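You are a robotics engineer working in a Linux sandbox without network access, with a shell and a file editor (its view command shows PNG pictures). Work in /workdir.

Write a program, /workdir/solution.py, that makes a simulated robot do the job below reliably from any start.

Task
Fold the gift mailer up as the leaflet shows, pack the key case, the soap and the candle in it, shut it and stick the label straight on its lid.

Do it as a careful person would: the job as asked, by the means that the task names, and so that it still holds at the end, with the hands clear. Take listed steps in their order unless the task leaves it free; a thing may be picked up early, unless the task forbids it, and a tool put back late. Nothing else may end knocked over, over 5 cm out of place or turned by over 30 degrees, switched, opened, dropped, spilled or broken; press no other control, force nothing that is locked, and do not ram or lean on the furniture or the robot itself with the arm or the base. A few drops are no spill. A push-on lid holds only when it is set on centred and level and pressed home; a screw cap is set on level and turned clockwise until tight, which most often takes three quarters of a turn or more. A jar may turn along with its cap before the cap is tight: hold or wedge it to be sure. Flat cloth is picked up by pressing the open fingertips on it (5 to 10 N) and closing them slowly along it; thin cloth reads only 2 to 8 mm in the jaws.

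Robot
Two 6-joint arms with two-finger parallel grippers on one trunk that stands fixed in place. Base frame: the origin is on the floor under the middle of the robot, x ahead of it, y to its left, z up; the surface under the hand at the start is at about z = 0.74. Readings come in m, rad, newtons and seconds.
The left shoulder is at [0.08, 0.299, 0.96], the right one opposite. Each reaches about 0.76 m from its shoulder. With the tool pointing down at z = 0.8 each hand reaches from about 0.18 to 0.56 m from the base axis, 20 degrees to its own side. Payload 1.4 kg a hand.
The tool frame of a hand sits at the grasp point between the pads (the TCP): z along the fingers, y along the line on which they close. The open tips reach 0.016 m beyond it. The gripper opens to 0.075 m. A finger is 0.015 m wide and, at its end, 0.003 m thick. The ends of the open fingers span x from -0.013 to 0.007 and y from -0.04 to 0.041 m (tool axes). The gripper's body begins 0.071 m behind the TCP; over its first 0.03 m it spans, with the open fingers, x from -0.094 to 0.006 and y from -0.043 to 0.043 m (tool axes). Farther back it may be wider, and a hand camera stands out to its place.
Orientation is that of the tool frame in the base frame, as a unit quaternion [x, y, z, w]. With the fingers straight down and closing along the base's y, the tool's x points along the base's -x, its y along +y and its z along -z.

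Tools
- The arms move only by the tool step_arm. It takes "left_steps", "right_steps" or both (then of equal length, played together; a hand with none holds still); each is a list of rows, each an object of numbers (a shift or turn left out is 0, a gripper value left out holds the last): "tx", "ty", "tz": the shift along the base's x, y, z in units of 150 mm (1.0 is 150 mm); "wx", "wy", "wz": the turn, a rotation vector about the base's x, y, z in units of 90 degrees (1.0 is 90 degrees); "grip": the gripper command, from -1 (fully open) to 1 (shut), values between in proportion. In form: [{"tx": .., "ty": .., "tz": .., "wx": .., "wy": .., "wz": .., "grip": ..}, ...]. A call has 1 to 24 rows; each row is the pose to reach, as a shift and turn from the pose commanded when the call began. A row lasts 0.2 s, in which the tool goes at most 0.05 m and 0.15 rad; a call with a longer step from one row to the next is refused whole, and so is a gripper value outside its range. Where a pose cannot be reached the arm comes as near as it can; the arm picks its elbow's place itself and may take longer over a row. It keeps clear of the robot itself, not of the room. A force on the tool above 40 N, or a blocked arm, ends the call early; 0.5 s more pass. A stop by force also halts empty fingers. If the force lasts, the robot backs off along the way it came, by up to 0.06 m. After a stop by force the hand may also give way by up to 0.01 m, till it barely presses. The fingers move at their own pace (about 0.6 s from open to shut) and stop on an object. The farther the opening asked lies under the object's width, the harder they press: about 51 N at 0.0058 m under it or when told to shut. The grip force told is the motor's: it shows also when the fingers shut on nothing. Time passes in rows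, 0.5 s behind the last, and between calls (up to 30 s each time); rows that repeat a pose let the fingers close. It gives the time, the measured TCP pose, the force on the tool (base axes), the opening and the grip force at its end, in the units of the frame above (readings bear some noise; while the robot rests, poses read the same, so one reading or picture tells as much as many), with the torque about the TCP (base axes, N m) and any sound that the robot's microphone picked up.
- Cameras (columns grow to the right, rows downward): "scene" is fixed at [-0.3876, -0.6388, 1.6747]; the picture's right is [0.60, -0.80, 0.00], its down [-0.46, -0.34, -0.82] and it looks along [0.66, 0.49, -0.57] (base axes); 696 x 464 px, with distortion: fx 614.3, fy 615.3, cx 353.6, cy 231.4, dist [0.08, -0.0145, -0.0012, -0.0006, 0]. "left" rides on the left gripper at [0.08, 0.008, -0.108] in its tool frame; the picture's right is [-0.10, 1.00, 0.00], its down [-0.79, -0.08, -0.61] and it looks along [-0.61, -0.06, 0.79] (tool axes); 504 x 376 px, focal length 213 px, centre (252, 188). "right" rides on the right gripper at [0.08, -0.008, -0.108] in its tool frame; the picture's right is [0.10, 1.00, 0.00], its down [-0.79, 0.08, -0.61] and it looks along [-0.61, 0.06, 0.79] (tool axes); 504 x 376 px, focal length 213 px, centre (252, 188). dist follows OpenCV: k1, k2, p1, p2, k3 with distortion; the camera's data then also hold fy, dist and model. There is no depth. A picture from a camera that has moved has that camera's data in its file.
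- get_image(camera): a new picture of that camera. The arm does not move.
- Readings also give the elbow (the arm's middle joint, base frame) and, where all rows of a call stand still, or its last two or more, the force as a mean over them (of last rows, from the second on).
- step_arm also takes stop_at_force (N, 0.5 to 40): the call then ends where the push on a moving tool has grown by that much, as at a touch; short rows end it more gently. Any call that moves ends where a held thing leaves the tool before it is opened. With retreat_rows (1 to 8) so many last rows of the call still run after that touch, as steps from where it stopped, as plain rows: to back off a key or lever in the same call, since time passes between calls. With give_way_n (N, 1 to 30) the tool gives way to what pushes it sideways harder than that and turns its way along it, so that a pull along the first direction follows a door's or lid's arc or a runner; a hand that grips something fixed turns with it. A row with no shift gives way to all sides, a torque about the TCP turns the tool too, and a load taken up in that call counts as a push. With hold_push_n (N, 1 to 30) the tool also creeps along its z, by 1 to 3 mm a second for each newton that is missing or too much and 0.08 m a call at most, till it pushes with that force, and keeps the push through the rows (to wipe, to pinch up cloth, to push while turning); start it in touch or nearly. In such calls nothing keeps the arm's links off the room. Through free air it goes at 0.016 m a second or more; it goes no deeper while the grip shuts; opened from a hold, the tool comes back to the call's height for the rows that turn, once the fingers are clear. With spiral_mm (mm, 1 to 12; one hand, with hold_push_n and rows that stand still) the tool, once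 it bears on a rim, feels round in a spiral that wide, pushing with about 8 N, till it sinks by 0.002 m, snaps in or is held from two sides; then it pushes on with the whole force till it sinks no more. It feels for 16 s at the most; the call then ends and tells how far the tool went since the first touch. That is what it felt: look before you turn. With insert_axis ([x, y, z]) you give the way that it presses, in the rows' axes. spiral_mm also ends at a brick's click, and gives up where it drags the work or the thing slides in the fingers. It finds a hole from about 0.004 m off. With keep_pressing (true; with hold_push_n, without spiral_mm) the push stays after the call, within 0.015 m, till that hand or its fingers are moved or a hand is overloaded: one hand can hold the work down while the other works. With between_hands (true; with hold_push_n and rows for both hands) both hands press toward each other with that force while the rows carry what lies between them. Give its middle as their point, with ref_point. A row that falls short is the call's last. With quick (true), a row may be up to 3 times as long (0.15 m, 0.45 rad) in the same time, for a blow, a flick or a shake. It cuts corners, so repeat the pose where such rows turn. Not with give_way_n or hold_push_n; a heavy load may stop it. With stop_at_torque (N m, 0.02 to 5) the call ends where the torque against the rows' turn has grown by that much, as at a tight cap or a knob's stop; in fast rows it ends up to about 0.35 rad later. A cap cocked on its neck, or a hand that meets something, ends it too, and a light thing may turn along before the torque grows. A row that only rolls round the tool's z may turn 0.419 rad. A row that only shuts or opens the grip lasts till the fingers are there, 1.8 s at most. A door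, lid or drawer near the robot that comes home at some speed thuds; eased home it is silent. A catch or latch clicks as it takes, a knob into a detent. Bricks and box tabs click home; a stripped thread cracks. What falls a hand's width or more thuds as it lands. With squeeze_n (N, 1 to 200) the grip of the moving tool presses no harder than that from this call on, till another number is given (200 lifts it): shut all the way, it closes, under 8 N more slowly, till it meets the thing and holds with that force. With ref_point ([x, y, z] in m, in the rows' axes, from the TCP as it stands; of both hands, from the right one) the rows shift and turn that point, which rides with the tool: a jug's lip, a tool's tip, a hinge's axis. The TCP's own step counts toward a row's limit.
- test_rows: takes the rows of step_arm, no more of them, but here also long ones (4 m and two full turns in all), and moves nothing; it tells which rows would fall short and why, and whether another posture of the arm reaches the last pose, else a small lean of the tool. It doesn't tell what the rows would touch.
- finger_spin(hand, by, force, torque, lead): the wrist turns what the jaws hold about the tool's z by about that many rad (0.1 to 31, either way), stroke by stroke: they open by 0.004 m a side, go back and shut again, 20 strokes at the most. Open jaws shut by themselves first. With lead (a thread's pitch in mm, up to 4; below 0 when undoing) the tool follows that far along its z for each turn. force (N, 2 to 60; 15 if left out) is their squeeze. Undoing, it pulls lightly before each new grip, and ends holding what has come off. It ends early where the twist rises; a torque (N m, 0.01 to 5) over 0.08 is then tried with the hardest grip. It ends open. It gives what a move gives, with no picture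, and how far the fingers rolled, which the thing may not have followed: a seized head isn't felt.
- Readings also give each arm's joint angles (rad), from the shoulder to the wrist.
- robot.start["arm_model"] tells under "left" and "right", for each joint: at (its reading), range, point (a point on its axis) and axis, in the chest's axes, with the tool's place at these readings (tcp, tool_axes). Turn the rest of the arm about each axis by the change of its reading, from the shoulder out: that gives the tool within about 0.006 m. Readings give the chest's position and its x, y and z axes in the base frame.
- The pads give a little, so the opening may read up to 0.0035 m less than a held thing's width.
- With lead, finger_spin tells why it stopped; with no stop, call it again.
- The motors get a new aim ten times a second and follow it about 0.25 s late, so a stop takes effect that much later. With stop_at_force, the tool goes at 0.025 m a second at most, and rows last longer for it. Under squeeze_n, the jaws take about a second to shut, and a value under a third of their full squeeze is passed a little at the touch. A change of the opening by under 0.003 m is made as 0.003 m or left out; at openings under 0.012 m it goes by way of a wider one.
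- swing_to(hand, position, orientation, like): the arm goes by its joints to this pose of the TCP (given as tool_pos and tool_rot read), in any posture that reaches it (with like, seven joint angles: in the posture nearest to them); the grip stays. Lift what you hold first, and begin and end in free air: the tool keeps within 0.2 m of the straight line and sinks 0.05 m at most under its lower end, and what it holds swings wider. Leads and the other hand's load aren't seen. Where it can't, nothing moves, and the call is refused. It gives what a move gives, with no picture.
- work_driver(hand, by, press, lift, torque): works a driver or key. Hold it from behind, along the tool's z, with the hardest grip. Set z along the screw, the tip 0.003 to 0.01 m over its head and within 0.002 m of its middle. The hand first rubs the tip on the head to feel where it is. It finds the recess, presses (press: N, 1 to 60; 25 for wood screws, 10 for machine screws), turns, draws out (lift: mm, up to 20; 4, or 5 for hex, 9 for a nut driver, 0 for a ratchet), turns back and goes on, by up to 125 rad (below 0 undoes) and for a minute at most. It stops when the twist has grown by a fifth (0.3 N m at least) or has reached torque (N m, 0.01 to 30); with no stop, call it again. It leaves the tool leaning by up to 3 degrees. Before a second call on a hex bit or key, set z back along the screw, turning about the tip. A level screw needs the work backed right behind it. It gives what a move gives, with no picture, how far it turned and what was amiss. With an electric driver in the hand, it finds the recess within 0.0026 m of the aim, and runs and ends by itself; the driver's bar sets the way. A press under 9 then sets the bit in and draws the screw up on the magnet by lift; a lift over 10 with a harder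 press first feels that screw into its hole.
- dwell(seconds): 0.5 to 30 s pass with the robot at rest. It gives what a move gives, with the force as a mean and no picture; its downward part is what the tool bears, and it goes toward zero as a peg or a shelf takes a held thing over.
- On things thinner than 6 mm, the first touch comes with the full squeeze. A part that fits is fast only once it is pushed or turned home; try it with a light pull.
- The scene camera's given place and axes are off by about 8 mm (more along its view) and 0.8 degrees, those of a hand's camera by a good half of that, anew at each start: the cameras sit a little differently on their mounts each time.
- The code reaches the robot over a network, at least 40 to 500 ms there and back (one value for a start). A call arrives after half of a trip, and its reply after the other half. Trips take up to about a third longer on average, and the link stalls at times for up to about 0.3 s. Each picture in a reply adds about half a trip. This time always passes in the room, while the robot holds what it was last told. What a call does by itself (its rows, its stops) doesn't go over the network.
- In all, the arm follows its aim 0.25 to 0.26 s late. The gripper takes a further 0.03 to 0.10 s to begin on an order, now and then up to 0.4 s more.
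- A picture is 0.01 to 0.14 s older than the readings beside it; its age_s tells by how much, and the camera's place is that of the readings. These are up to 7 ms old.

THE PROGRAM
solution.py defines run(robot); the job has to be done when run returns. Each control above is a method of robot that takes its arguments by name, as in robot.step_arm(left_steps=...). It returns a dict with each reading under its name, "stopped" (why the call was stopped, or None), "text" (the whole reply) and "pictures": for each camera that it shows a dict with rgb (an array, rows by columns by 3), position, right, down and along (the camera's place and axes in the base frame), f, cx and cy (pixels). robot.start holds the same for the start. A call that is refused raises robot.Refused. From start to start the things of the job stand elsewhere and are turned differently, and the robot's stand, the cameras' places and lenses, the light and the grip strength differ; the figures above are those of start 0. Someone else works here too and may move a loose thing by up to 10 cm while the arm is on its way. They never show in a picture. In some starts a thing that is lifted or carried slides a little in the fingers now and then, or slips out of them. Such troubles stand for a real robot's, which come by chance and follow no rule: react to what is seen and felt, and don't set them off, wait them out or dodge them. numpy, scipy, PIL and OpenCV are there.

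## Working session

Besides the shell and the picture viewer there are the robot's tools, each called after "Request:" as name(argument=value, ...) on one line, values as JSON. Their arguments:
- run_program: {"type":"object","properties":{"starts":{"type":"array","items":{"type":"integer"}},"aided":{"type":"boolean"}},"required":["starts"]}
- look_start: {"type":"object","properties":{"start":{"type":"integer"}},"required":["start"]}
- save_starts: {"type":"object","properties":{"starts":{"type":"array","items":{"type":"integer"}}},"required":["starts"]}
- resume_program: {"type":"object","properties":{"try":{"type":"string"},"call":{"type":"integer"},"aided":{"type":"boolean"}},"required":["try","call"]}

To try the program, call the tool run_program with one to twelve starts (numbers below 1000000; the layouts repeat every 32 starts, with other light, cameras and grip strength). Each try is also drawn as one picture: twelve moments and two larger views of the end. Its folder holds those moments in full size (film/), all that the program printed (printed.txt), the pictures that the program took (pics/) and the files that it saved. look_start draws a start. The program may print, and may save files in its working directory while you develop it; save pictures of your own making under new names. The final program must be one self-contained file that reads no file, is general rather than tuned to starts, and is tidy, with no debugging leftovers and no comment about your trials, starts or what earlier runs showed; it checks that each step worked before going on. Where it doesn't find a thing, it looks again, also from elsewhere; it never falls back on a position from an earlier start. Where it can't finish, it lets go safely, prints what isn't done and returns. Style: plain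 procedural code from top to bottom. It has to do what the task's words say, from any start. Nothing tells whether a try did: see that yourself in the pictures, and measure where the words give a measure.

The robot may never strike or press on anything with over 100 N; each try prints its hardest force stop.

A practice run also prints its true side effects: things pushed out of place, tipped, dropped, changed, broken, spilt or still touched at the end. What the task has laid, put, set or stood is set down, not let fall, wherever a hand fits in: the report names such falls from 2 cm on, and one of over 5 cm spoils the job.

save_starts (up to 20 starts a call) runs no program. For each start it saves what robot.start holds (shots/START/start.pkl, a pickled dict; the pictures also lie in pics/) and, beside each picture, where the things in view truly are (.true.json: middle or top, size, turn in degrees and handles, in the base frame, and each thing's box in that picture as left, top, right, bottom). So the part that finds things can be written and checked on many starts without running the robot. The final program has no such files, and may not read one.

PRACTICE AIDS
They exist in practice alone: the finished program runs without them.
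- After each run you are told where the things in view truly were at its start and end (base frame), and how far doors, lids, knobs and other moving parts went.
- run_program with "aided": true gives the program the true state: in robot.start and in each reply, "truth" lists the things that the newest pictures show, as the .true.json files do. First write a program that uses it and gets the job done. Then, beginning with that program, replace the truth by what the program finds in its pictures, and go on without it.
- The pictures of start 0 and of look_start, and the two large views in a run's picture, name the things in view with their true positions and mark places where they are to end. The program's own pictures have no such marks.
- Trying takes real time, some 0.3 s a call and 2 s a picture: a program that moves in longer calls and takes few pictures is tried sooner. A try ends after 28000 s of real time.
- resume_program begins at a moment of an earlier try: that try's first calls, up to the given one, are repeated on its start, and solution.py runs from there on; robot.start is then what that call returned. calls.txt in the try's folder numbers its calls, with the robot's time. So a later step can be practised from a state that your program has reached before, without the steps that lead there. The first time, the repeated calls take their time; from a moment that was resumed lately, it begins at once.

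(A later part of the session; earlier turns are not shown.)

```bash
cd /workdir && cat src/c.py src/d.py
```

```text
# ---------------------------------------------------------------- moving and looking

class Trouble(Exception):
    """A step did not work."""


state = {"robot": None, "now": None, "aim": {}, "jaws": {LEFT: 75, RIGHT: 75}, "adrift": {},
         "heard": "", "gifts": {}, "slipped": []}


def begin(robot):
    state["robot"], state["now"] = robot, robot.start
    for s, word in NAME.items():
        state["aim"][s] = reading(s)
        belief["mount"][s] = inv(reading(s)) @ given_camera(robot.start["pictures"][word])


def reading(s):
    now = state["now"]
    return pose(now[NAME[s] + "_tool_pos"], Rotation.from_quat(now[NAME[s] + "_tool_rot"]).as_matrix())


def where(s):
    return true_tool(s, inverse(s, reading(s)))


def aimed(s):
    return true_tool(s, inverse(s, state["aim"][s]))


def opening(s):
    return 1000 * state["now"][NAME[s] + "_opening"]


def force(s):
    return np.array(state["now"][NAME[s] + "_wrist_force"])


def tip(T):
    return apply(T, TIP)


def raised(T, mm):
    return offset(0, 0, mm) @ T


def backed(T, mm):
    return T @ offset(0, 0, -mm)


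def hand(s, at, cam, lean=0, tilt=0, point=(1, 0, 16)):
    """The pose that puts a point of the hand at a place (both mm), told for the right hand and mirrored for the left.

    The camera's side faces the azimuth cam; the hand leans toward that side, then tilts toward its -y finger.
    """
    R = frame(-EZ, rot(EZ, cam) @ EX) @ rot(EX, tilt) @ rot(EY, -lean)
    return np.diag([s, 1, 1, 1]) @ pose((np.array(at) - R @ point) / 1000, R) @ np.diag([1, s, 1, 1])


def command_for(s, T):
    q = motor_angles(s, T)
    if q is None or (q < Q_LOW - 0.15).any() or (q > Q_HIGH + 0.15).any():
        raise Trouble(f"the {NAME[s]} hand cannot reach {np.round(tip(T), 2)}")
    return forward(s, np.clip(q, Q_LOW, Q_HIGH))[0]


def row(s, command, jaws):
    now = state["aim"][s]
    shift = (command[:3, 3] - now[:3, 3]) / 0.15
    turn = Rotation.from_matrix(command[:3, :3] @ now[:3, :3].T).as_rotvec() / (np.pi / 2)
    values = [*shift, *turn, np.clip(1 - jaws / 37.5, -1, 1)]
    return dict(zip(("tx", "ty", "tz", "wx", "wy", "wz", "grip"), map(float, values)))


def order(control, **arguments):
    try:
        state["now"] = getattr(state["robot"], control)(**arguments)
    except state["robot"].Refused as why:
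        raise Trouble(f"the robot refused a move ({why})")
    state["heard"] += str(state["now"].get("heard", ""))
    return state["now"]


def play(paths, **options):
    """Run equally long lists of (command, opening), one for each hand that moves."""
    hitches = 0
    while next(iter(paths.values())):
        reply = order("step_arm", **{NAME[s] + "_steps": [row(s, *step) for step in path[:24]] for s, path in paths.items()}, **options)
        ended = re.search(r"row (\d+)", reply["text"]) if reply["stopped"] else re.search(r"out of reach.*?row (\d+)", reply["text"])
        done, missing = min(int(ended.group(1)) if ended else 24, len(next(iter(paths.values())))), 0
        for s, path in paths.items():
            before, (state["aim"][s], state["jaws"][s]) = path[done - 2][0] if done > 1 else state["aim"][s], path[done - 1]
            short = re.search(NAME[s] + r" hand out of reach.*?short by ([\d.]+) m and ([\d.]+) rad", reply["text"])
            if short:
                shares = np.array(short.groups(), float) / np.add(distance(before, state["aim"][s]), (0.001, 0.004))
                state["aim"][s], state["adrift"][s] = between(state["aim"][s], before, min(shares.max(), 1)), True
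                missing = max(missing, float(short.group(1)))
        paths = {s: path[done:] for s, path in paths.items()}
        goals = {s: path[0][0] if path else state["aim"][s] for s, path in paths.items()}
        if reply["stopped"]:
            state["aim"], state["adrift"] = {s: reading(s) for s in NAME}, {}
            if "left the tool" not in reply["stopped"]:
                raise Trouble(reply["stopped"])
        hitches += bool(ended)
        if missing > 0.009 or hitches > 8:
            raise Trouble("an arm cannot get to where it is needed")
        if reply["stopped"] or (ended and next(iter(paths.values()))):
            paths = {s: [(between(state["aim"][s], goals[s], t), state["jaws"][s]) for t in (0.3, 0.6)] + path for s, path in paths.items()}


def move(ways, step=30, turn=7, **options):
    """Move the hands in step through waypoints, each a pose or (pose, opening), in rows of so many mm and degrees."""
    at = {s: (aimed(s), state["jaws"][s]) for s in ways}
    paths = {s: [] for s in ways}
    for k in range(max(map(len, ways.values()))):
        to = {s: way[min(k, len(way) - 1)] for s, way in ways.items()}
        to = {s: w if isinstance(w, tuple) else (w, at[s][1]) for s, w in to.items()}
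        far, wide = np.max([distance(at[s][0], to[s][0]) for s in ways], 0)
        n = max(1, int(np.ceil(max(1000 * far / step, np.degrees(wide) / turn))))
        for s in ways:
            paths[s] += [(command_for(s, between(at[s][0], to[s][0], t)), at[s][1] + t * (to[s][1] - at[s][1]))
                         for t in np.arange(1, n + 1) / n]
        at = to
    play(paths, **options)


def go(s, *way, **options):
    move({s: way}, **options)


def travel(s, *way, jaws=None):
    """Go through free air by the joints, which never asks for a posture that the arm cannot take."""
    q, path = inverse(s, state["aim"][s]), []
    for T in way:
        goal = inverse(s, command_for(s, T))
        fine = [forward(s, q + t * (goal - q))[0] for t in np.linspace(0, 1, 9)]
        far, wide = 8 * np.max([distance(A, B) for A, B in zip(fine, fine[1:])], 0)
        n = max(1, int(np.ceil(max(far / 0.04, wide / 0.135))))
        path += [(forward(s, q + t * (goal - q))[0], state["jaws"][s] if jaws is None else jaws) for t in np.arange(1, n + 1) / n]
        q = goal
    play({s: path})
    if state["adrift"].get(s) or distance(reading(s), state["aim"][s])[0] > 0.012:
        resync(s, way[-1])


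def set_jaws(s, mm, **options):
    play({s: [(state["aim"][s], mm)]}, **options)


def wait(seconds):
    order("dwell", seconds=seconds)


def resync(s, T):
    """Go to T by an absolute command, after a call in which the robot has shifted the command by itself."""
    C = command_for(s, T)
    order("swing_to", hand=NAME[s], position=C[:3, 3].tolist(), orientation=Rotation.from_matrix(C[:3, :3]).as_quat().tolist())
    state["aim"][s], state["adrift"][s] = C, False


def settle(s, T, times=2):
    """Correct the command until the fingertips stand where T has them, in spite of the joints' friction."""
    for _ in range(times):
        miss = tip(T) - tip(where(s))
        if np.linalg.norm(miss) > 0.001:
            go(s, pose(0.9 * miss) @ aimed(s))


def steer(goals, **options):
    """Take hands that work against a load to their (pose, opening), by keeping the command ahead by the present lag."""
    lags = {s: np.clip(tip(aimed(s)) - tip(where(s)), -0.028, 0.028) for s in goals}
    move({s: [(pose(lags[s]) @ T, gap)] for s, (T, gap) in goals.items()}, step=7, turn=4, **options)


def feel_down(s, depth, push=4):
    """Lower the hand in small steps until something bears it."""
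    for _ in range(int(depth / 3) + 1):
        go(s, raised(aimed(s), -3))
        if tip(where(s))[2] - tip(aimed(s))[2] > 0.002 and force(s)[2] > push:
            return True
    return False


def in_jaws(s, name):
    """Tell the filter that this panel lies flat between the pads of a hand."""
    q, x = inverse(s, reading(s)), belief["x"]

    def miss(x):
        G = inv(box(x) @ panel_poses(bends(x))[name]) @ true_tool(s, q, x)
        return np.array([apply(G, (0, 0, 0.008))[2] - CARD / 2, G[2, 0], G[2, 2]])
    kalman(np.stack([miss(x + e) - miss(x) for e in 1e-5 * np.eye(len(x))], 1) / 1e-5, -miss(x), np.diag([0.001, 0.03, 0.04]) ** 2)


def picture(source):
    name = NAME.get(source, source)
    return prepare(source, state["robot"].get_image(camera=name)["pictures"][name], state["now"])


def look(*sources):
    """Update the belief about the mailer from these cameras; True if any of them saw it as expected."""
    return max(fit_box(picture(source)) for source in sources) > 0


def find_box(*sources):
    """Look at the mailer where it stands free, and search for it if it is not where it was.  Gives the share of its outline that fits."""
    expect_box(box(), 3, 2)
    pics = [picture(source) for source in sources]
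    shares = [fit_box(pic) for pic in pics]
    if shares[-1] < 0.6:
        expect_box(match_box(pics), 8, 5)
        shares = [fit_box(pic) for pic in pics]
    if max(shares) < 0.55:
        raise Trouble("the mailer is not to be seen as it should be")
    return np.mean(shares)

# ---------------------------------------------------------------- finding the blank

def pointing(at, toward, lean, spin):
    """A hand with its tips at a place in the room, pointing down but for a lean toward an azimuth."""
    sn, cs = sincos(toward)
    R = rot([sn, -cs, 0], lean) @ rot(EZ, spin) @ frame(-EZ, -EX)
    return pose(np.array(at) - R @ TIP, R)


def parked(s):
    return pointing([0.22, -0.45 * s, 0.98], 0, 0, -20 * s)


def expect_flat(spread=0.3):
    for name in CREASES:
        expect_bend(name, 0, spread)


def fit_blank(pic):
    start, share = match_blank([pic], box()[:2, 3], 0.06, yaw_of(box()) + np.arange(-10, 11, 2))
    return share > 0.1 and fit_box(pic, start) > 0


def find_blank(*sources):
    """Look at the flat blank, wherever it may have got to.  True if it lies where it was believed to."""
    before, pics = box(), [picture(source) for source in sources]
    expect_box(match_blank(pics, before[:2, 3], 0.15, yaw_of(before) + np.arange(-120, 121, 3))[0], 5, 2)
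    expect_flat()
    if not any([fit_box(pic) for pic in pics]):
        raise Trouble("the blank is not to be seen")
    return (np.array(distance(before, box())) < (0.012, 0.06)).all()


def leaflet_foot(pics):
    """How far ahead the wood of the table gives way to the white of the leaflet."""
    xs, votes = np.arange(0.84, 0.55, -0.004), 0
    for pic in pics:
        r, g, b = np.log(cv2.GaussianBlur(pic["rgb"].astype(np.float32), (0, 0), 1) + 4).transpose(2, 0, 1)
        wood = (r - b > 0.25) & (r - g > 0.05) & (r - g < 0.4)
        warmth, light = (r - b) / np.median((r - b)[wood]), (r > np.median(r[wood]) - 0.5) & (r - b > -0.2)
        votes += np.nansum(top_view(pic, light * np.where(warmth < 0.6, 1.0, -1.0), xs, np.arange(-0.15, 0.08, 0.005), TABLE), 1)
    return xs[np.cumsum(votes).argmax()]


def survey():
    """Find the blank and the leaflet, and learn the errors of both arms by looking at the blank from several sides."""
    pics = {s: [prepare(s, state["now"]["pictures"][word], state["now"])] for s, word in NAME.items()}
    move({s: [parked(s)] for s in NAME})
    views = [picture("scene")]
    for s in NAME:
        for x, y, z, toward, lean, spin in ((0.4, 0.06, 0.89, 30, 15, 30), (0.38, 0.05, 0.82, 90, 35, -20), (0.4, 0.03, 0.83, 40, 25, 100)):
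            go(s, pointing((x, 0.02 - s * y, z), s * toward, lean, s * spin))
            pics[s].append(picture(s))
        go(s, parked(s))
        if not fit_mount(s, pics[s]):
            print(f"The {NAME[s]} camera's mount could not be checked.")
        views += pics[s][1:]
    expect_box(match_blank(views, (0.42, 0.03), 0.25, np.arange(0, 360, 4))[0], 20, 2.5)
    expect_flat()
    fits = [fit_blank(pic) for pic in views]
    if not any(fits[1:4]) or not any(fits[4:]):
        raise Trouble("the blank is not to be seen")
    state["leaflet"] = leaflet_foot(views[1:])
    print(sum(fits), "leaflet %.3f" % state["leaflet"], end=" "); align(); tell("survey")  #D


# ---------------------------------------------------------------- turning the blank on the table

# Here places on the table and on the blank are complex numbers, and a blank's pose is its middle and its heading.
# One fingertip pins the blank at a pivot, while another pushes it round by a place on its rim, which has an inward normal.
PIVOTS = np.array([-85j, 0, 80j, 160j, 240j] + [x * s + y * 1j for s in NAME for x, y in (
    (65, 0), (130, 0), (200, 0), (105, -80), (105, 85), (105, 175))]) / 1000
PUSHED, INWARD = np.array([((x * s + y * 1j) / 1000, nx * s + ny * 1j) for s in NAME for x, y, nx, ny in (
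    (198, -47, 0, 1), (198, 47, 0, -1), (155, -52, 0, 1), (155, 52, 0, -1), (132, -85, -1, 0), (132, 85, -1, 0), (60, -120, 0, 1),
    (129, 157, -0.79, 0.61), (137, 180, -1, 0), (115, 201, -0.33, -0.94), (72, 245, -1, 0), (35, 283, 0, -1))]).T
CORNERS = RIM[RIM[:, 5] > 0][::6, :2] @ (1, 1j)
TABLE_DEPTH = 0.5
COLUMN = 0.09


def spot(T):
    return T[0, 3] + 1j * T[1, 3]


def heading(T):
    return np.exp(1j * np.radians(yaw_of(T)))


def feeder_edge():
    """How far to the left the label feeder reaches."""
    return apply(state["label"], [(-0.06, -0.033, 0), (-0.06, 0.097, 0), (0.06, -0.033, 0)])[:, 1].max()


def feeder_gap(places):
    """How far places are from the label feeder."""
    F = state["label"] @ offset(0, 26, 0)
    local = (places - spot(F)) / heading(F)
    return np.hypot(np.maximum(0, abs(local.real) - 0.06), np.maximum(0, abs(local.imag) - 0.071))


def free_room(middle, facing):
    """How far a blank in these poses stays from the feeder, the leaflet, the gifts and the robot, and its middle from the table's edge."""
    rim = middle[..., None] + facing[..., None] * CORNERS
    gaps = np.min([feeder_gap(rim), state["leaflet"] - rim.real, GIFT_SIDE - rim.imag, abs(rim) - COLUMN], (0, -1))
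    return np.minimum(gaps, (middle + 0.06j * facing).real - (state["leaflet"] - TABLE_DEPTH) - 0.07)


def finger_lean(s, tips, stance, way, z=0):
    """The direction from a shoulder to its fingertips, and the lean (degrees) with which they reach there and trail along a way.

    The stance is the turn of the hand's camera away from the side of its shoulder.
    """
    out = tips - (0.06 - 0.3j * s)
    reach, out = abs(out) + max(0, z - 50) / 2500 - 0.035 * abs(stance.imag), out / abs(out)
    return out, out * (np.interp(reach, (0.45, 0.59), (0, 29)) + 14j * stance.imag - 10 * np.maximum(0, (way / out).real)) - 6 * way


def footprint(s, tips, stance, way):
    """Places under a hand's camera, body, wrist and arm, and the room that it has to work on the table there."""
    out, lean = (v[..., None] for v in finger_lean(s, tips, stance, way))
    places = (tips[..., None] + out * (-0.08 * stance, 0.075 * stance, 0.045 * stance, -0.08, -0.19, -0.3)
              - lean * np.radians((0.124, 0.058, 0.18, 0.2, 0.1, 0)))
    return places, np.min([0.58 - abs(tips - (0.06 - 0.3j * s)), tips.real - (state["leaflet"] - TABLE_DEPTH + 0.02), 0.12 - tips.imag * s,
                           places[..., :3].real.min(-1) - 0.205, feeder_gap(places[..., :2]).min(-1) - 0.055], 0)


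def strokes(middle, facing, spare):
    """Each push that is possible with so much room to spare, as hand, stance, pivot, place on the rim, normal, angle,
    and the pose that it gives."""
    found, least = [], min(0.018 + spare, free_room(np.array(middle), np.array(facing)) - 0.001)
    for sense in (1, -1):
        angles = sense * np.radians(np.arange(0, 101, 5))
        turn, pivots = np.exp(1j * angles), (middle + facing * PIVOTS)[:, None]
        middles = pivots + turn * (middle - pivots)
        lever = PUSHED - PIVOTS[:, None]
        free = free_room(middles, facing * turn) > least
        p, c = np.nonzero(((1j * sense * lever / INWARD).real > 0.55 * abs(lever)) & (abs(lever) > 0.14)
                          & ~np.isin(PUSHED, state["slipped"][-3:]) & free[:, :3].all(1)[:, None])
        tips = pivots[p] + turn * facing * (lever[p, c] - 0.01 * INWARD[c])[:, None]
        ways = turn * facing * INWARD[c][:, None]
        for s in NAME:
            (pin, pin_room), out = footprint(-s, pivots[p], 1, 0), finger_lean(s, tips, 1, 0)[0]
            for stance in (1, 1j, -1j):
                pusher, room = footprint(s, tips, stance, ways)
                room = np.minimum(np.minimum(room, pin_room), abs(pusher[..., None] - pin[..., None, :]).min((-1, -2)) - 0.148)
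                # The sloping side of a fingertip would ride up on the card, and far out it cannot trail in a push away from the shoulder.
                grips = ((ways / out / stance).real < 0.3) & ((ways / out).real < np.interp(abs(tips - spot(pose(foot(s)))), (0.37, 0.45), (1.1, 0.4)))
                i, k = np.nonzero(np.logical_and.accumulate(free[p] & grips & (room > spare), 1)[:, 2:])
                found.append([s + 0 * i, stance + 0 * i, PIVOTS[p[i]], PUSHED[c[i]], INWARD[c[i]], angles[k + 2],
                              middles[p[i], k + 2], facing * turn[k + 2]])
    return np.hstack(found).T


def off_goal(middle, facing, margin):
    """How far a blank is from the poses in which its left flap can be taken, in about the number of pushes that it needs."""
    flap = middle + facing * (-0.22 + 0.022j)
    ahead = np.maximum(abs(middle.real - 0.36) - 0.065, abs(flap.real - 0.405) - 0.075)
    aside = np.maximum(abs(middle.imag) - 0.125, abs(middle - spot(pose(foot(RIGHT)))) - 0.535)
    return sum(np.maximum(0, miss + margin) for miss in ((abs(np.angle(1j * facing, True)) - 15) / 70, ahead / 0.15, aside / 0.15))


def next_stroke(spare=0.01):
    """The first push of a short series that brings the blank to its goal, if need be with less room to spare."""
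    queue, seen = [(0, 0, 0, spot(box()), heading(box()), None)], set()
    while queue and len(seen) < 5000:
        _, _, count, middle, facing, first = heapq.heappop(queue)
        options = strokes(middle, facing, spare if count else spare - 0.01)
        middles, facings = options[:, 6:].T
        left = off_goal(middles, facings, 0.1)
        if (left == 0).any():
            return first if count else options[np.argmin(100 * left + off_goal(middles, facings, 0.2) + 0.02 * abs(options[:, 5]))]
        for i in np.argsort(left):
            cell = round(middles[i].real / 0.02), round(middles[i].imag / 0.04), round(np.angle(facings[i]) / 0.17)
            if cell not in seen:
                seen.add(cell)
                heapq.heappush(queue, (count + 1.6 * left[i], len(seen), count + 1, middles[i], facings[i], first if count else options[i]))
    if spare < 0:
        raise Trouble("there is no room to turn the blank")
    return next_stroke(spare - 0.008)


def fingertip(s, place, z, stance=1, way=0):
    out, lean = finger_lean(s, place, stance, way, z)
    return pointing((place.real, place.imag, TABLE + z / 1000), np.angle(lean, True), abs(lean), np.angle(out * stance, True))


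def push_round(s, stance, pivot, pushed, inward, angle):
    """Make one push.  False if the blank did not follow it."""
    def pin(z):
        return fingertip(-s, spot(box()) + heading(box()) * pivot, z)

    def pusher(z, share=0, gap=0):
        turn = np.exp(1j * share * (angle + 0.03 * np.sign(angle)))
        place = spot(box()) + heading(box()) * (pivot + turn * (pushed - gap * inward - pivot))
        return fingertip(s, place, z, stance, heading(box()) * turn * inward)
    travel(s, pusher(110, 0, 0.012), pusher(60, 0, 0.012), jaws=0)
    travel(-s, pin(110), pin(60), jaws=0)
    if not find_blank("scene", s, -s):
        overlook()
        return True
    move({-s: [pin(12), pin(-3)], s: [pusher(12, 0, 0.012), pusher(0, 0, 0.012)]}, step=12)
    go(s, *[pusher(0, share) for share in np.linspace(0, 1, 2 + int(abs(angle) / 0.15))], step=4, hold_push_n=1)
    print("lag%.0f" % (1000 * np.linalg.norm(tip(where(s)) - tip(pusher(0, 1)))), end=" ")  #D
    expected = about(1000 * tip(pin(0)), EZ, np.degrees(angle)) @ box()
    expect_box(expected, 10, 5)
    lift_apart()
    overlook()
    print("miss %.0f %.0f" % (1000 * distance(expected, box())[0], np.sign(angle) * wrap(yaw_of(box()) - yaw_of(expected))))  #D
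    return abs(wrap(yaw_of(box()) - yaw_of(expected))) < 0.6 * abs(np.degrees(angle))


def lift_apart():
    """Lift both hands from where they have got to, and away from each other."""
    above = {s: offset(0, -20 * s, 70) @ where(s) for s in NAME}
    move({s: [offset(0, -2 * s, 10) @ where(s), above[s]] for s in NAME}, step=15)
    for s in NAME:
        resync(s, above[s])


def overlook():
    move({s: [raised(aimed(s), max(0, 120 - 1000 * (tip(aimed(s))[2] - TABLE))), fingertip(s, 0.43 - 0.27j * s, 190)] for s in NAME})
    find_blank("scene", LEFT, RIGHT)
    print("is %.2f %.2f %.0f" % (*box()[:2, 3], yaw_of(box())), end=" ")  #D


def turn_blank():
    """Bring the blank to lie in front of the robot, with its lid away from it."""
    overlook()
    for _ in range(20):
        if off_goal(spot(box()), heading(box()), 0) == 0:
            return
        s, stance, pivot, pushed, inward, angle, *_ = next_stroke()
        print("LR"[int(s.real > 0)], round(np.angle(stance, True)), "%.0f,%.0f" % (1000 * pushed.real, 1000 * pushed.imag), round(np.degrees(angle.real)), end=": ")  #D
        try:
            if push_round(int(s.real), stance, pivot, pushed, inward, angle.real):
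                continue
        except Trouble as trouble:
            print(f"A push was given up: {trouble}.")
            lift_apart()
            overlook()
        state["slipped"].append(pushed)
    raise Trouble("the blank could not be turned")


# ---------------------------------------------------------------- folding

def away(s):
    return on_table(min(box()[0, 3], 0.39), box()[1, 3], -90) @ hand(s, (230, -20, 200), -90, 10, -10)


def holding(s, name):
    """The hand's pose in the flat coordinates of the panel that it holds."""
    return inv(panel(name)) @ where(s)


def expect_held(s, name, grip, mm, deg, lying=False, **angles):
    for crease, (angle, spread) in angles.items():
        expect_bend(crease.replace("_", " "), angle, spread)
    expect_box(where(s) @ inv(grip) @ inv(panel_poses(bends())[name]), mm, deg, lying)
    in_jaws(s, name)


def card_in(s):
    return 1.2 < opening(s) < 4.5


def take_flap(s):
    """Pin the blank, flick the end of a side flap up with a fingertip, get under it and grip it.  True if that worked."""
    def pin(z):
        return box() @ hand(-s, (0, 18, z), -60, 20, -15)

    def edge(x, z, tilt=22, lean=0):
        return box() @ hand(s, (x, 22, z), -90, lean, -tilt, (1, -12, 16))
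    move({-s: [(pin(40), 0)], s: [(edge(240, 60), 24)]})
    if not find_blank("scene", -s, s):
        return False
    go(-s, pin(-1), step=10)
    look(s)
    go(s, edge(237, 12), edge(237, 0), step=10)
    go(s, edge(221, 0), step=1, hold_push_n=1)
    go(s, edge(221, 7), edge(239, 7), edge(237, 0), step=3)
    go(s, edge(222, 0), step=1, hold_push_n=1)
    go(s, edge(221, 20), edge(216, 32, 45, 10), edge(203, 38, 56, 20), step=4)
    resync(s, edge(203, 38, 56, 20))
    go(s, (box() @ hand(s, (200.5, 22, 38.8), -90, 20, -56), 0))
    set_jaws(s, 0)
    print("flap", opening(s), end=" ")  #D
    go(-s, pin(30), pin(130))
    return card_in(s)


WALL_GRIP = hand(RIGHT, (50, -99.5, 1.4), 0, 42, 90)


def hand_over():
    """Tip the blank up by its left flap, and take its front wall with the right hand.  True if that worked."""
    flap_grip, flat = hand(LEFT, (208, 22, 1.4), -90, 20, -90), on_table(min(0.37, state["leaflet"] - 0.31), 0.04, -75)
    B = flat @ about((55, 283, 0), -EX, 45) @ about((55, 0, 0), EY, 10)
    travel(RIGHT, parked(RIGHT))
    go(LEFT, between(box(), flat, 0.6) @ inv(box()) @ aimed(LEFT), B @ flap_grip, step=20)
    if not card_in(LEFT):
        return False
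    expect_flat(2)
    expect_held(LEFT, "left inner", flap_grip, 8, 4, left_outer=(0, 5), left_top=(0, 4), left_inner=(0, 4))
    travel(RIGHT, *[backed(B @ WALL_GRIP @ offset(0, 15, 0), mm) for mm in (90, 55)], jaws=75)
    for _ in range(3):
        look("scene", RIGHT)
        tell("lifted")  #D
        G = panel("front") @ WALL_GRIP
        go(RIGHT, backed(G, 45), G)
        settle(RIGHT, G)
        set_jaws(RIGHT, 0)
        print("wall", opening(RIGHT), end=" ")  #D
        if card_in(RIGHT):
            A = aimed(LEFT)
            set_jaws(LEFT, 30)
            go(LEFT, backed(A, 50))
            expect_flat(2)
            expect_held(RIGHT, "front", WALL_GRIP, 4, 3, left_outer=(0, 5), left_top=(0, 4), left_inner=(0, 4))
            look("scene", LEFT)
            tell("handed")  #D
            return card_in(RIGHT)
        set_jaws(RIGHT, 75)
        go(RIGHT, backed(G, 55))
        expect_box(box(), 12, 5, False)
    raise Trouble("the front wall could not be gripped")


def take_blank():
    for _ in range(6):
        turn_blank()
        if take_flap(LEFT) and hand_over():
            return
        for s in NAME:
            set_jaws(s, 24)
            go(s, backed(aimed(s), 30))
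        expect_box(box(), 20, 10)
    raise Trouble("the blank could not be picked up")


def crease_back_wall():
    """With the front wall in one hand and a wing of the lid in the other, shut the blank like a book."""
    grip, wing_grip = holding(RIGHT, "front"), hand(LEFT, (85, 182, 1.3), -90, -22, -90)
    B = raised(on_table(min(0.44, state["leaflet"] - 0.235), 0.02, -51), 220) @ about((0, 0, 0), EY, 21) @ about((0, 0, 0), -EX, 31)
    travel(LEFT, parked(LEFT), jaws=60)
    go(RIGHT, B @ grip)
    expect_held(RIGHT, "front", grip, 3, 1.5, front=(0, 3), back=(0, 2), lid=(0, 2))
    travel(LEFT, backed(B @ wing_grip, 100), backed(B @ wing_grip, 70))
    look("scene")
    tell("book")  #D
    for _ in range(3):
        G = panel("left wing") @ wing_grip
        go(LEFT, backed(G, 65), G)
        settle(LEFT, G)
        set_jaws(LEFT, 0)
        print("wing", opening(LEFT), end=" ")  #D
        if card_in(LEFT):
            break
        set_jaws(LEFT, 75)
        go(LEFT, backed(G, 70))
        expect_held(RIGHT, "front", grip, 8, 4)
        look("scene", LEFT)
    else:
        raise Trouble("the lid's wing could not be gripped")
    grip, G = holding(RIGHT, "front"), holding(LEFT, "back")

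    def shut(deg, beyond=0, lid=0):
        return where(RIGHT) @ inv(grip) @ bend("back", deg) @ bend("lid", lid) @ offset(0, 0, beyond) @ G
    go(LEFT, *[shut(deg, 10) for deg in range(22, 160, 22)], step=12)
    for _ in range(3):
        go(LEFT, pose(tip(shut(163, 10)) - tip(where(LEFT))) @ aimed(LEFT))
    ang("front", "back", "lid")  #D
    wait(14)
    go(LEFT, shut(145, 0, -15), shut(125, 0, -35), shut(110, 0, -48), step=12)
    nearer = offset(-45, 0, -25)
    move({LEFT: [nearer @ shut(100, 0, -20)], RIGHT: [nearer @ aimed(RIGHT)]}, step=12)
    set_jaws(LEFT, 50)
    go(LEFT, backed(aimed(LEFT), 75))
    expect_held(RIGHT, "front", grip, 3, 2, front=(0, 5), back=(86, 6), lid=(-14, 6), left_wing=(0, 3),
                left_back_ear=(-30, 12), right_back_ear=(-30, 12))
    look("scene", RIGHT)
    tell("creased")  #D
    travel(LEFT, parked(LEFT))


def lay_down(B):
    """Set the blank down by its front wall, which bends that wall upright."""
    grip = state["grip"] = holding(RIGHT, "front")

    def at(pitch, front, z=0):
        return raised(B, z) @ about((0, 51.5, 0), -EX, pitch) @ bend("front", front) @ grip
    go(RIGHT, at(50, 0, 60))
    go(RIGHT, at(50, 0, 5), at(35, 25), at(20, 55), at(0, 90, 9), step=12, turn=5)
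    feel_down(RIGHT, 18)
    expect_held(RIGHT, "front", grip, 6, 3, True, front=(87, 3), back=(bends()["back"], 4))
    travel(LEFT, away(LEFT))
    look("scene", LEFT)
    tell("laid")  #D
```

```bash
cd /workdir && cat src/e.py src/f.py
```

```text
def shifted(T, x, y, z):
    """A pose moved by so many mm along the mailer's axes."""
    return pose(box()[:3, :3] @ (x, y, z) / 1000) @ T


def front_grip(s):
    return hand(s, (50, -51.5, 49), 0, 42, 0)


def expect_standing(s, mm=4, deg=2):
    """The mailer lies on the table, with its front wall in this hand."""
    expect_held(s, "front", state["grip"], mm, deg, True)


def inspect(s):
    """Look at the mailer from its side.  Gives the hand's picture."""
    travel(s, away(s))
    look("scene")
    pic = picture(s)
    fit_box(pic)
    return pic


def nudge_back_wall(s):
    """Push the standing lid forward from behind, so that the back wall comes to rest as upright as its crease lets it."""
    def at(x, y, z):
        return box() @ hand(s, (x, y - bends()["lid"], z), -160, -33, -20)
    go(s, at(175, 45, 110), at(175, 128, 118), at(108, 128, 118), at(108, 75, 125))
    go(s, at(108, 44, 125), at(108, 68, 125), step=8)
    go(s, at(175, 65, 150))


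def fold_ear(s, e, loose):
    """Push the front (e = -1) or back (e = 1) ear round until it lies on its wall, from where it springs back to a right angle."""
    B = box()

    def push(deg, r=None, up=0):
        (sn, cs), r = sincos(deg), r or 35 + (e > 0) * np.interp(deg, (-10, 40, 80, 110), (0, 6, 5, 0))
        x, y, edge = 85 + r * cs + 3 * sn, e * (51.5 - r * sn + 3 * cs), (4, 0, 15)
        if e < 0:
            return B @ hand(s, (x, y, 37 + up), -160, *(np.interp(deg, (80, 150), v) for v in ((-36, -41), (-26, 7))), edge)
        # The back wall gives way: start low on its ear, and follow the wall as it leans back.
        at = x, y, np.interp(deg, (20, 80), (15, 35)) + up
        first, last = hand(s, at, -90, -4, -50, edge), hand(s, at, -160, -22, np.interp(deg, (100, 170), (-48, -53)), edge)
        wall = about((0, 51.5, 0), -EX, np.interp(deg, (60, 170), (2, 22 if loose else 7)))
        return B @ wall @ between(first, last, np.clip((deg - 20) / 80, 0, 1))
    travel(s, push(5, 85, 45 if e < 0 else 25), jaws=0)
    go(s, push(-20, 72, 5), push(-32 - 8 * e, 52), *[push(deg) for deg in range(-20 - 10 * (e + 1), 181, 20)], step=10)
    ang(NAME[s] + (" back ear" if e > 0 else " front ear"))  #D
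    wait(2)
    go(s, *[push(deg, 35) for deg in (150, 120, 100)], shifted(push(100, 35), 70 * s, 0, 15), step=15)


def ear_stands(pic, name):
    """Whether the brown cut edge on top of an ear shows between teal faces, at about a right angle to its wall."""
    rim = RIM[(RIM_PANEL == list(PANELS).index(name)) & (abs(RIM[:, :2]) > (0.095, 0.103)).all(1)]
    ridges = []
    for deg in range(84, 126, 2):
        T = panel(PANELS[name][0]) @ bend(name, deg)
        uv, normals = across(pic, camera(pic), apply(T, np.c_[rim[:, :2], np.full(len(rim), CARD / 2)]), rim[:, 2:4] @ T[:3, :2].T)
        before, edge, beyond = (sample(pic["teal"], uv + k * normals, 0) for k in (-2.5, 0, 2.5))
        ridges.append(np.mean(np.minimum(before, beyond) - edge))
    print("%.0f@%d" % (100 * max(ridges), 84 + 2 * np.argmax(ridges)), end=" ")  #D
    return max(ridges) > 0.025


def fold_ears(s, loose):
    """Fold both ears of a side in.  The back wall is loose until the first side is finished."""
    ears = {-1: NAME[s] + " front ear", 1: NAME[s] + " back ear"}
    unfolded = list(ears)
    for _ in range(4):
        for e in unfolded:
            fold_ear(s, e, loose)
            expect_bend(ears[e], 96, 3)
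        if loose:
            nudge_back_wall(s)
            expect_bend("back", 88, 6)
        expect_standing(-s)
        pic = inspect(s)
        unfolded = [e for e in ears if not ear_stands(pic, ears[e])]
        tell("ears")  #D
        if not unfolded and bends()["back"] > 82:
            return
    raise Trouble(f"the {NAME[s]} ears do not stand in" if unfolded else "the back wall does not stand upright")


def press_top(s, middle):
    """Press the inner edge of a double wall's top down, which seats its tab fully and wedges the ears."""
    T = box() @ hand(s, (middle - 2, -5, 77), -90, 35)
    travel(s, raised(T, 22))
    go(s, (raised(T, 18), 0), T)
    settle(s, T)
    feel_down(s, 18, 12)
    go(s, raised(T, 25))


def wall_stands(pic, s):
    """Whether the table shows right beside a side wall, where that would hang if it had sprung open."""
    points = apply(box(), [(s * x, y, 0.045) for x in (0.118, 0.123, 0.128) for y in (-0.03, -0.015, 0, 0.015, 0.03)])
    return np.mean(sample(pic["teal"], project(pic, camera(pic), points), 0) > 0.12) < 0.4


def roll_side(s, loose):
    """Raise a side flap, roll it over the ears between the open fingers, pinch it and press its tab home."""
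    B, word = box(), NAME[s]

    def jaws(x, z, tilt, lean, gap, y=-2):
        return B @ hand(s, (x, y, z), -90, lean, -tilt, (1, -gap / 2, 16)), gap

    def sw(): ang(word + " outer", word + " top", word + " inner")  #D
    def lifted(z, front):
        return B @ offset(0, 0.45 * z, z) @ bend("front", front) @ state["grip"]
    rest = 50 if loose else 86
    move({s: [jaws(275, 170, 30, 15, 0), jaws(265, 85, 45, 15, 0, 35)], -s: [lifted(25, (rest + 80) / 2), lifted(110, rest)]})
    go(s, jaws(203, 82, 48, 15, 0, 35), step=20)
    move({s: [jaws(200, 45, 50, 22, 0, 5), jaws(184, 72, 50, 30, 0)], -s: [lifted(25, (rest + 80) / 2), lifted(4, 89)]}, step=10, turn=3)
    settle(-s, raised(lifted(0, 89), 4))
    feel_down(-s, 9)
    go(s, jaws(150, 92, 50, 30, 0), jaws(160, 55, 50, 32, 55), step=12)
    go(s, jaws(140, 42, 50, 35, 60), jaws(115, 44, 50, 35, 60), jaws(91, 50, 50, 35, 60), step=8)
    sw()  #D
    go(s, jaws(91, 48, 35, 40, 60), jaws(91, 48, 5, 40, 60), step=10, turn=4)
    state["heard"] = ""
    go(s, jaws(90, 42, 0, 42, 45, 5), jaws(90, 32, 0, 44, 40, 15), jaws(90, 28, 0, 45, 32, 22), step=5)
    sw()  #D
    go(s, *[jaws(90, 27, 0, 45, gap, 22) for gap in (28, 24, 20, 16, 13)], step=2)
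    sw()  #D
    for _ in range(3):
        # A firm pinch brings the tab over its slot, but only a light one lets the fingers drag it in.
        go(s, jaws(85, 29, 0, 45, 0, 22), squeeze_n=12)
        go(s, jaws(85, 27, 0, 45, 0, 22), squeeze_n=6)
        middle = abs(1000 * apply(inv(B), tip(where(s)))[0])
        for z in range(22, 6, -3):
            go(s, jaws(85, z, 0, 45, 0, 22), step=2)
            if "click" in state["heard"] or force(s)[2] > 18:
                break
        sw(); ang("front", "back")  #D
        if "click" in state["heard"]:
            break
        go(s, jaws(87, 22, 0, 45, 14, 22), jaws(87, 27, 0, 45, 14, 22))
    set_jaws(s, 28, squeeze_n=200)
    go(s, jaws(99, 30, 0, 45, 28, 22), jaws(99, 90, 0, 45, 28, 0))
    press_top(s, middle)


def fold_side(s, loose):
    fold_ears(s, loose)
    for _ in range(3):
        roll_side(s, loose)
        for part, deg, spread in (("outer", 89.7, 0.4), ("top", 90, 1), ("inner", 90, 1), ("front ear", 90, 1), ("back ear", 90, 1)):
            expect_bend(f"{NAME[s]} {part}", deg, spread)
        expect_standing(-s)
        stands = wall_stands(inspect(s), s)
        if stands and "click" not in state["heard"]:
            print("No click yet")  #D
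            press_top(s, 85)
            stands = wall_stands(inspect(s), s)
        if stands:
            tell("rolled")  #D
            return
        tell("OPEN")  #D
        for part, deg, spread in (("outer", 45, 15), ("top", 40, 15), ("inner", 60, 15)):
            expect_bend(f"{NAME[s]} {part}", deg, spread)
        expect_standing(-s)
        inspect(s)
    raise Trouble(f"the {NAME[s]} wall springs open")


def take_front(s):
    for _ in range(3):
        G = panel("front") @ inv(bend("front", 90)) @ front_grip(s)
        travel(s, raised(backed(G, 60), 110), backed(G, 60), jaws=26)
        go(s, backed(G, 35), G)
        settle(s, G)
        set_jaws(s, 0)
        if card_in(s):
            in_jaws(s, "front")
            state["grip"] = holding(s, "front")
            return
        let_go(s)
        travel(s, away(s))
        find_box("scene", s)
    raise Trouble("the front wall could not be gripped")


def let_go(s):
    set_jaws(s, 22)
    go(s, backed(aimed(s), 45), raised(backed(aimed(s), 60), 130))


def change_hands(s, B):
    """Take the front wall over with this hand, and move the mailer to B."""
    take_front(s)
    let_go(-s)
    travel(-s, parked(-s))
    slide(s, B)


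def slide(s, B):
    H = B @ inv(box()) @ aimed(s)
    go(s, raised(aimed(s), 3), raised(H, 3), H, step=15, turn=4)
    expect_standing(s)
    inspect(-s)
    tell("slid")  #D


def fold_box():
    take_blank()
    crease_back_wall()
    y = max(-0.02, feeder_edge() + 0.255)
    lay_down(on_table(0.387, y, -92 + 70 * y))
    mark("laid")  #D
    fold_side(LEFT, True)
    mark("rolled")  #D
    change_hands(LEFT, on_table(0.38, max(0.04, feeder_edge() + 0.325), -86))
    fold_side(RIGHT, False)
    mark("rolled2")  #D


# ---------------------------------------------------------------- shutting

def standing_lid():
    """The mailer's frame, tipped with the lid so that the lid stands upright in it."""
    return panel("lid") @ inv(panel_poses({"back": 90})["lid"])


def wing_jaws(s, L, x, y, gap, z=126):
    """The hand beside the lid, with the tip of its front finger at x, y."""
    return L @ hand(s, (x, y, z), 180, -55, 0, (1, -gap / 2 - 1, 16)), gap


def fold_wing(s):
    """Push a wing forward and round with the front finger, then pinch it flat on the lid."""
    for _ in range(3):
        L = standing_lid()

        def push(deg):
            # The lid gives way: start low and far out on the wing.
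            (sn, cs), r = sincos(deg), np.interp(deg, (0, 45, 80, 115), (49, 55, 51, 42))
            return wing_jaws(s, L, 77.5 + r * cs + 4 * sn, 51.5 - r * sn + 4 * cs, 58, np.interp(deg, (70, 130), (114, 126)))
        travel(s, wing_jaws(s, L, 180, 78, 58, 170)[0], jaws=58)
        go(s, wing_jaws(s, L, 160, 78, 58, 138), wing_jaws(s, L, 126, 78, 58, 114), wing_jaws(s, L, 126, 64, 58, 114))
        go(s, *map(push, (0, 20, 40, 60, 80, 105, 130)), step=8)
        go(s, wing_jaws(s, L, 48, 43, 10), step=4)
        go(s, wing_jaws(s, L, 48, 48, 0), squeeze_n=25)
        ang(NAME[s] + " wing", "lid", "back"); print(opening(s), end=" ")  #D
        if 3.8 < opening(s) < 9:
            return
        leave_wing(s)
        expect_bend(NAME[s] + " wing", 30, 15)
        expect_bend("lid", bends()["lid"] + 4, 6)
        expect_box(box(), 5, 3)
        inspect(s)
    raise Trouble(f"the {NAME[s]} wing could not be folded")


def leave_wing(s):
    L = standing_lid()
    go(s, wing_jaws(s, L, 48, 20, 45), wing_jaws(s, L, 90, 5, 60), wing_jaws(s, L, 150, 20, 60, 145), step=12, squeeze_n=200)
    expect_bend(NAME[s] + " wing", 100, 5)


def lid_point(lid, tuck, name, flat_y):
    """A place (mm) on the outside of the lid or its flap, half way along them, when they are bent so."""
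    return 1000 * apply(panel_poses({"back": bends()["back"], "lid": lid, "tuck": tuck})[name], (0, flat_y / 1000, -0.001))


def shut_lid(s):
    """Bend the flap over with the front finger, take lid and flap between the fingertips and steer the flap in."""
    B, held, lid0 = box(), where(-s), bends()["lid"]

    def vee(lid, tuck=120, wide=0):
        front, pitch = lid_point(lid, tuck, "tuck", 267), max(0, 0.6 * (lid - 30))
        gap = wide + 44 / sincos(lid - pitch)[1]
        return B @ about(front, EX, pitch) @ hand(s, front + (5, 0, 2), 0, 30, 0, (1, gap / 2, 16)), gap

    def press(lid):
        return B @ hand(s, lid_point(lid, 0, "lid", 175) + (5, 0, 2), 0, 30, 0, (1, -38, 16)), 75
    set_jaws(-s, 0, squeeze_n=200)
    go(s, shifted(aimed(s), 30 * s, 0, 50))
    travel(s, shifted(vee(lid0, 0, 20)[0], 150 * s, 28, 5), jaws=64)
    go(s, shifted(vee(lid0, 0, 20)[0], 0, 28, 0), vee(lid0, 0, 20))
    for tuck, yields in ((15, 3), (30, 5), (45, 6), (60, 6), (75, 5), (90, 4), (105, 2), (120, 0)):
        steer({s: vee(lid0 + yields, tuck, 20), -s: (held, 0)})
    steer({s: vee(lid0), -s: (held, 0)})
    ang("back", "lid", "tuck")  #D
    leave_wing(-s)
    stop = B @ hand(-s, (35, 53, 25), -90, -8, -50, (6, 0, 16))
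    travel(-s, shifted(stop, -110 * s, 25, 70), jaws=0)
    go(-s, shifted(stop, -50 * s, 25, 15), shifted(stop, 0, 20, 0), stop)
    for lid in (10, 20, 30, 40, 48, 55, 60, 64):
        steer({s: vee(lid, min(120, 174 - lid))})
        if lid in (40, 55, 64): ang("lid", "tuck", "left wing", "right wing")  #D
        if np.linalg.norm(force(s)) > 25:
            raise Trouble("the lid jams")
    for lid in (62, 72, 82, 92, 97):
        go(s, press(lid), step=5, turn=4)
        if lid in (62, 97): ang("lid", "tuck")  #D
        if np.linalg.norm(force(s)) > 22:
            break
    wait(5)
    go(s, raised(aimed(s), 70))
    go(-s, shifted(stop, 0, 20, 0), shifted(stop, -50 * s, 25, 15), shifted(stop, -90 * s, 25, 110))


def shut_box():
    find_box("scene", RIGHT)
    take_front(LEFT)
    y = max(0.02, feeder_edge() + 0.25)
    slide(LEFT, on_table(0.34, y, -90 + 130 * y))
    fold_wing(RIGHT)
    let_go(LEFT)
    expect_box(box(), 6, 4)
    expect_bend("lid", bends()["lid"], 4)
    expect_bend("right wing", 172, 1)
    in_jaws(RIGHT, "lid")
    inspect(LEFT)
    tell("pinched")  #D
    fold_wing(LEFT)
    wait(8)
    leave_wing(LEFT)
    mark("wings")  #D
    shut_lid(LEFT)
    for name, deg, spread in (("front", 89.5, 0.5), ("back", 90.5, 0.7), ("lid", 90.5, 0.7), ("tuck", 90, 1), ("left wing", 103, 1), ("right wing", 103, 1)):
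        expect_bend(name, deg, spread)
    move({s: [(away(s), 75)] for s in NAME})
    if find_box(LEFT, RIGHT) < 0.65:
        raise Trouble("the lid is not shut")
    if not all(wall_stands(picture(s), s) for s in NAME):
        raise Trouble("a side wall has sprung open")
    tell("shut"); mark("shut")  #D
```

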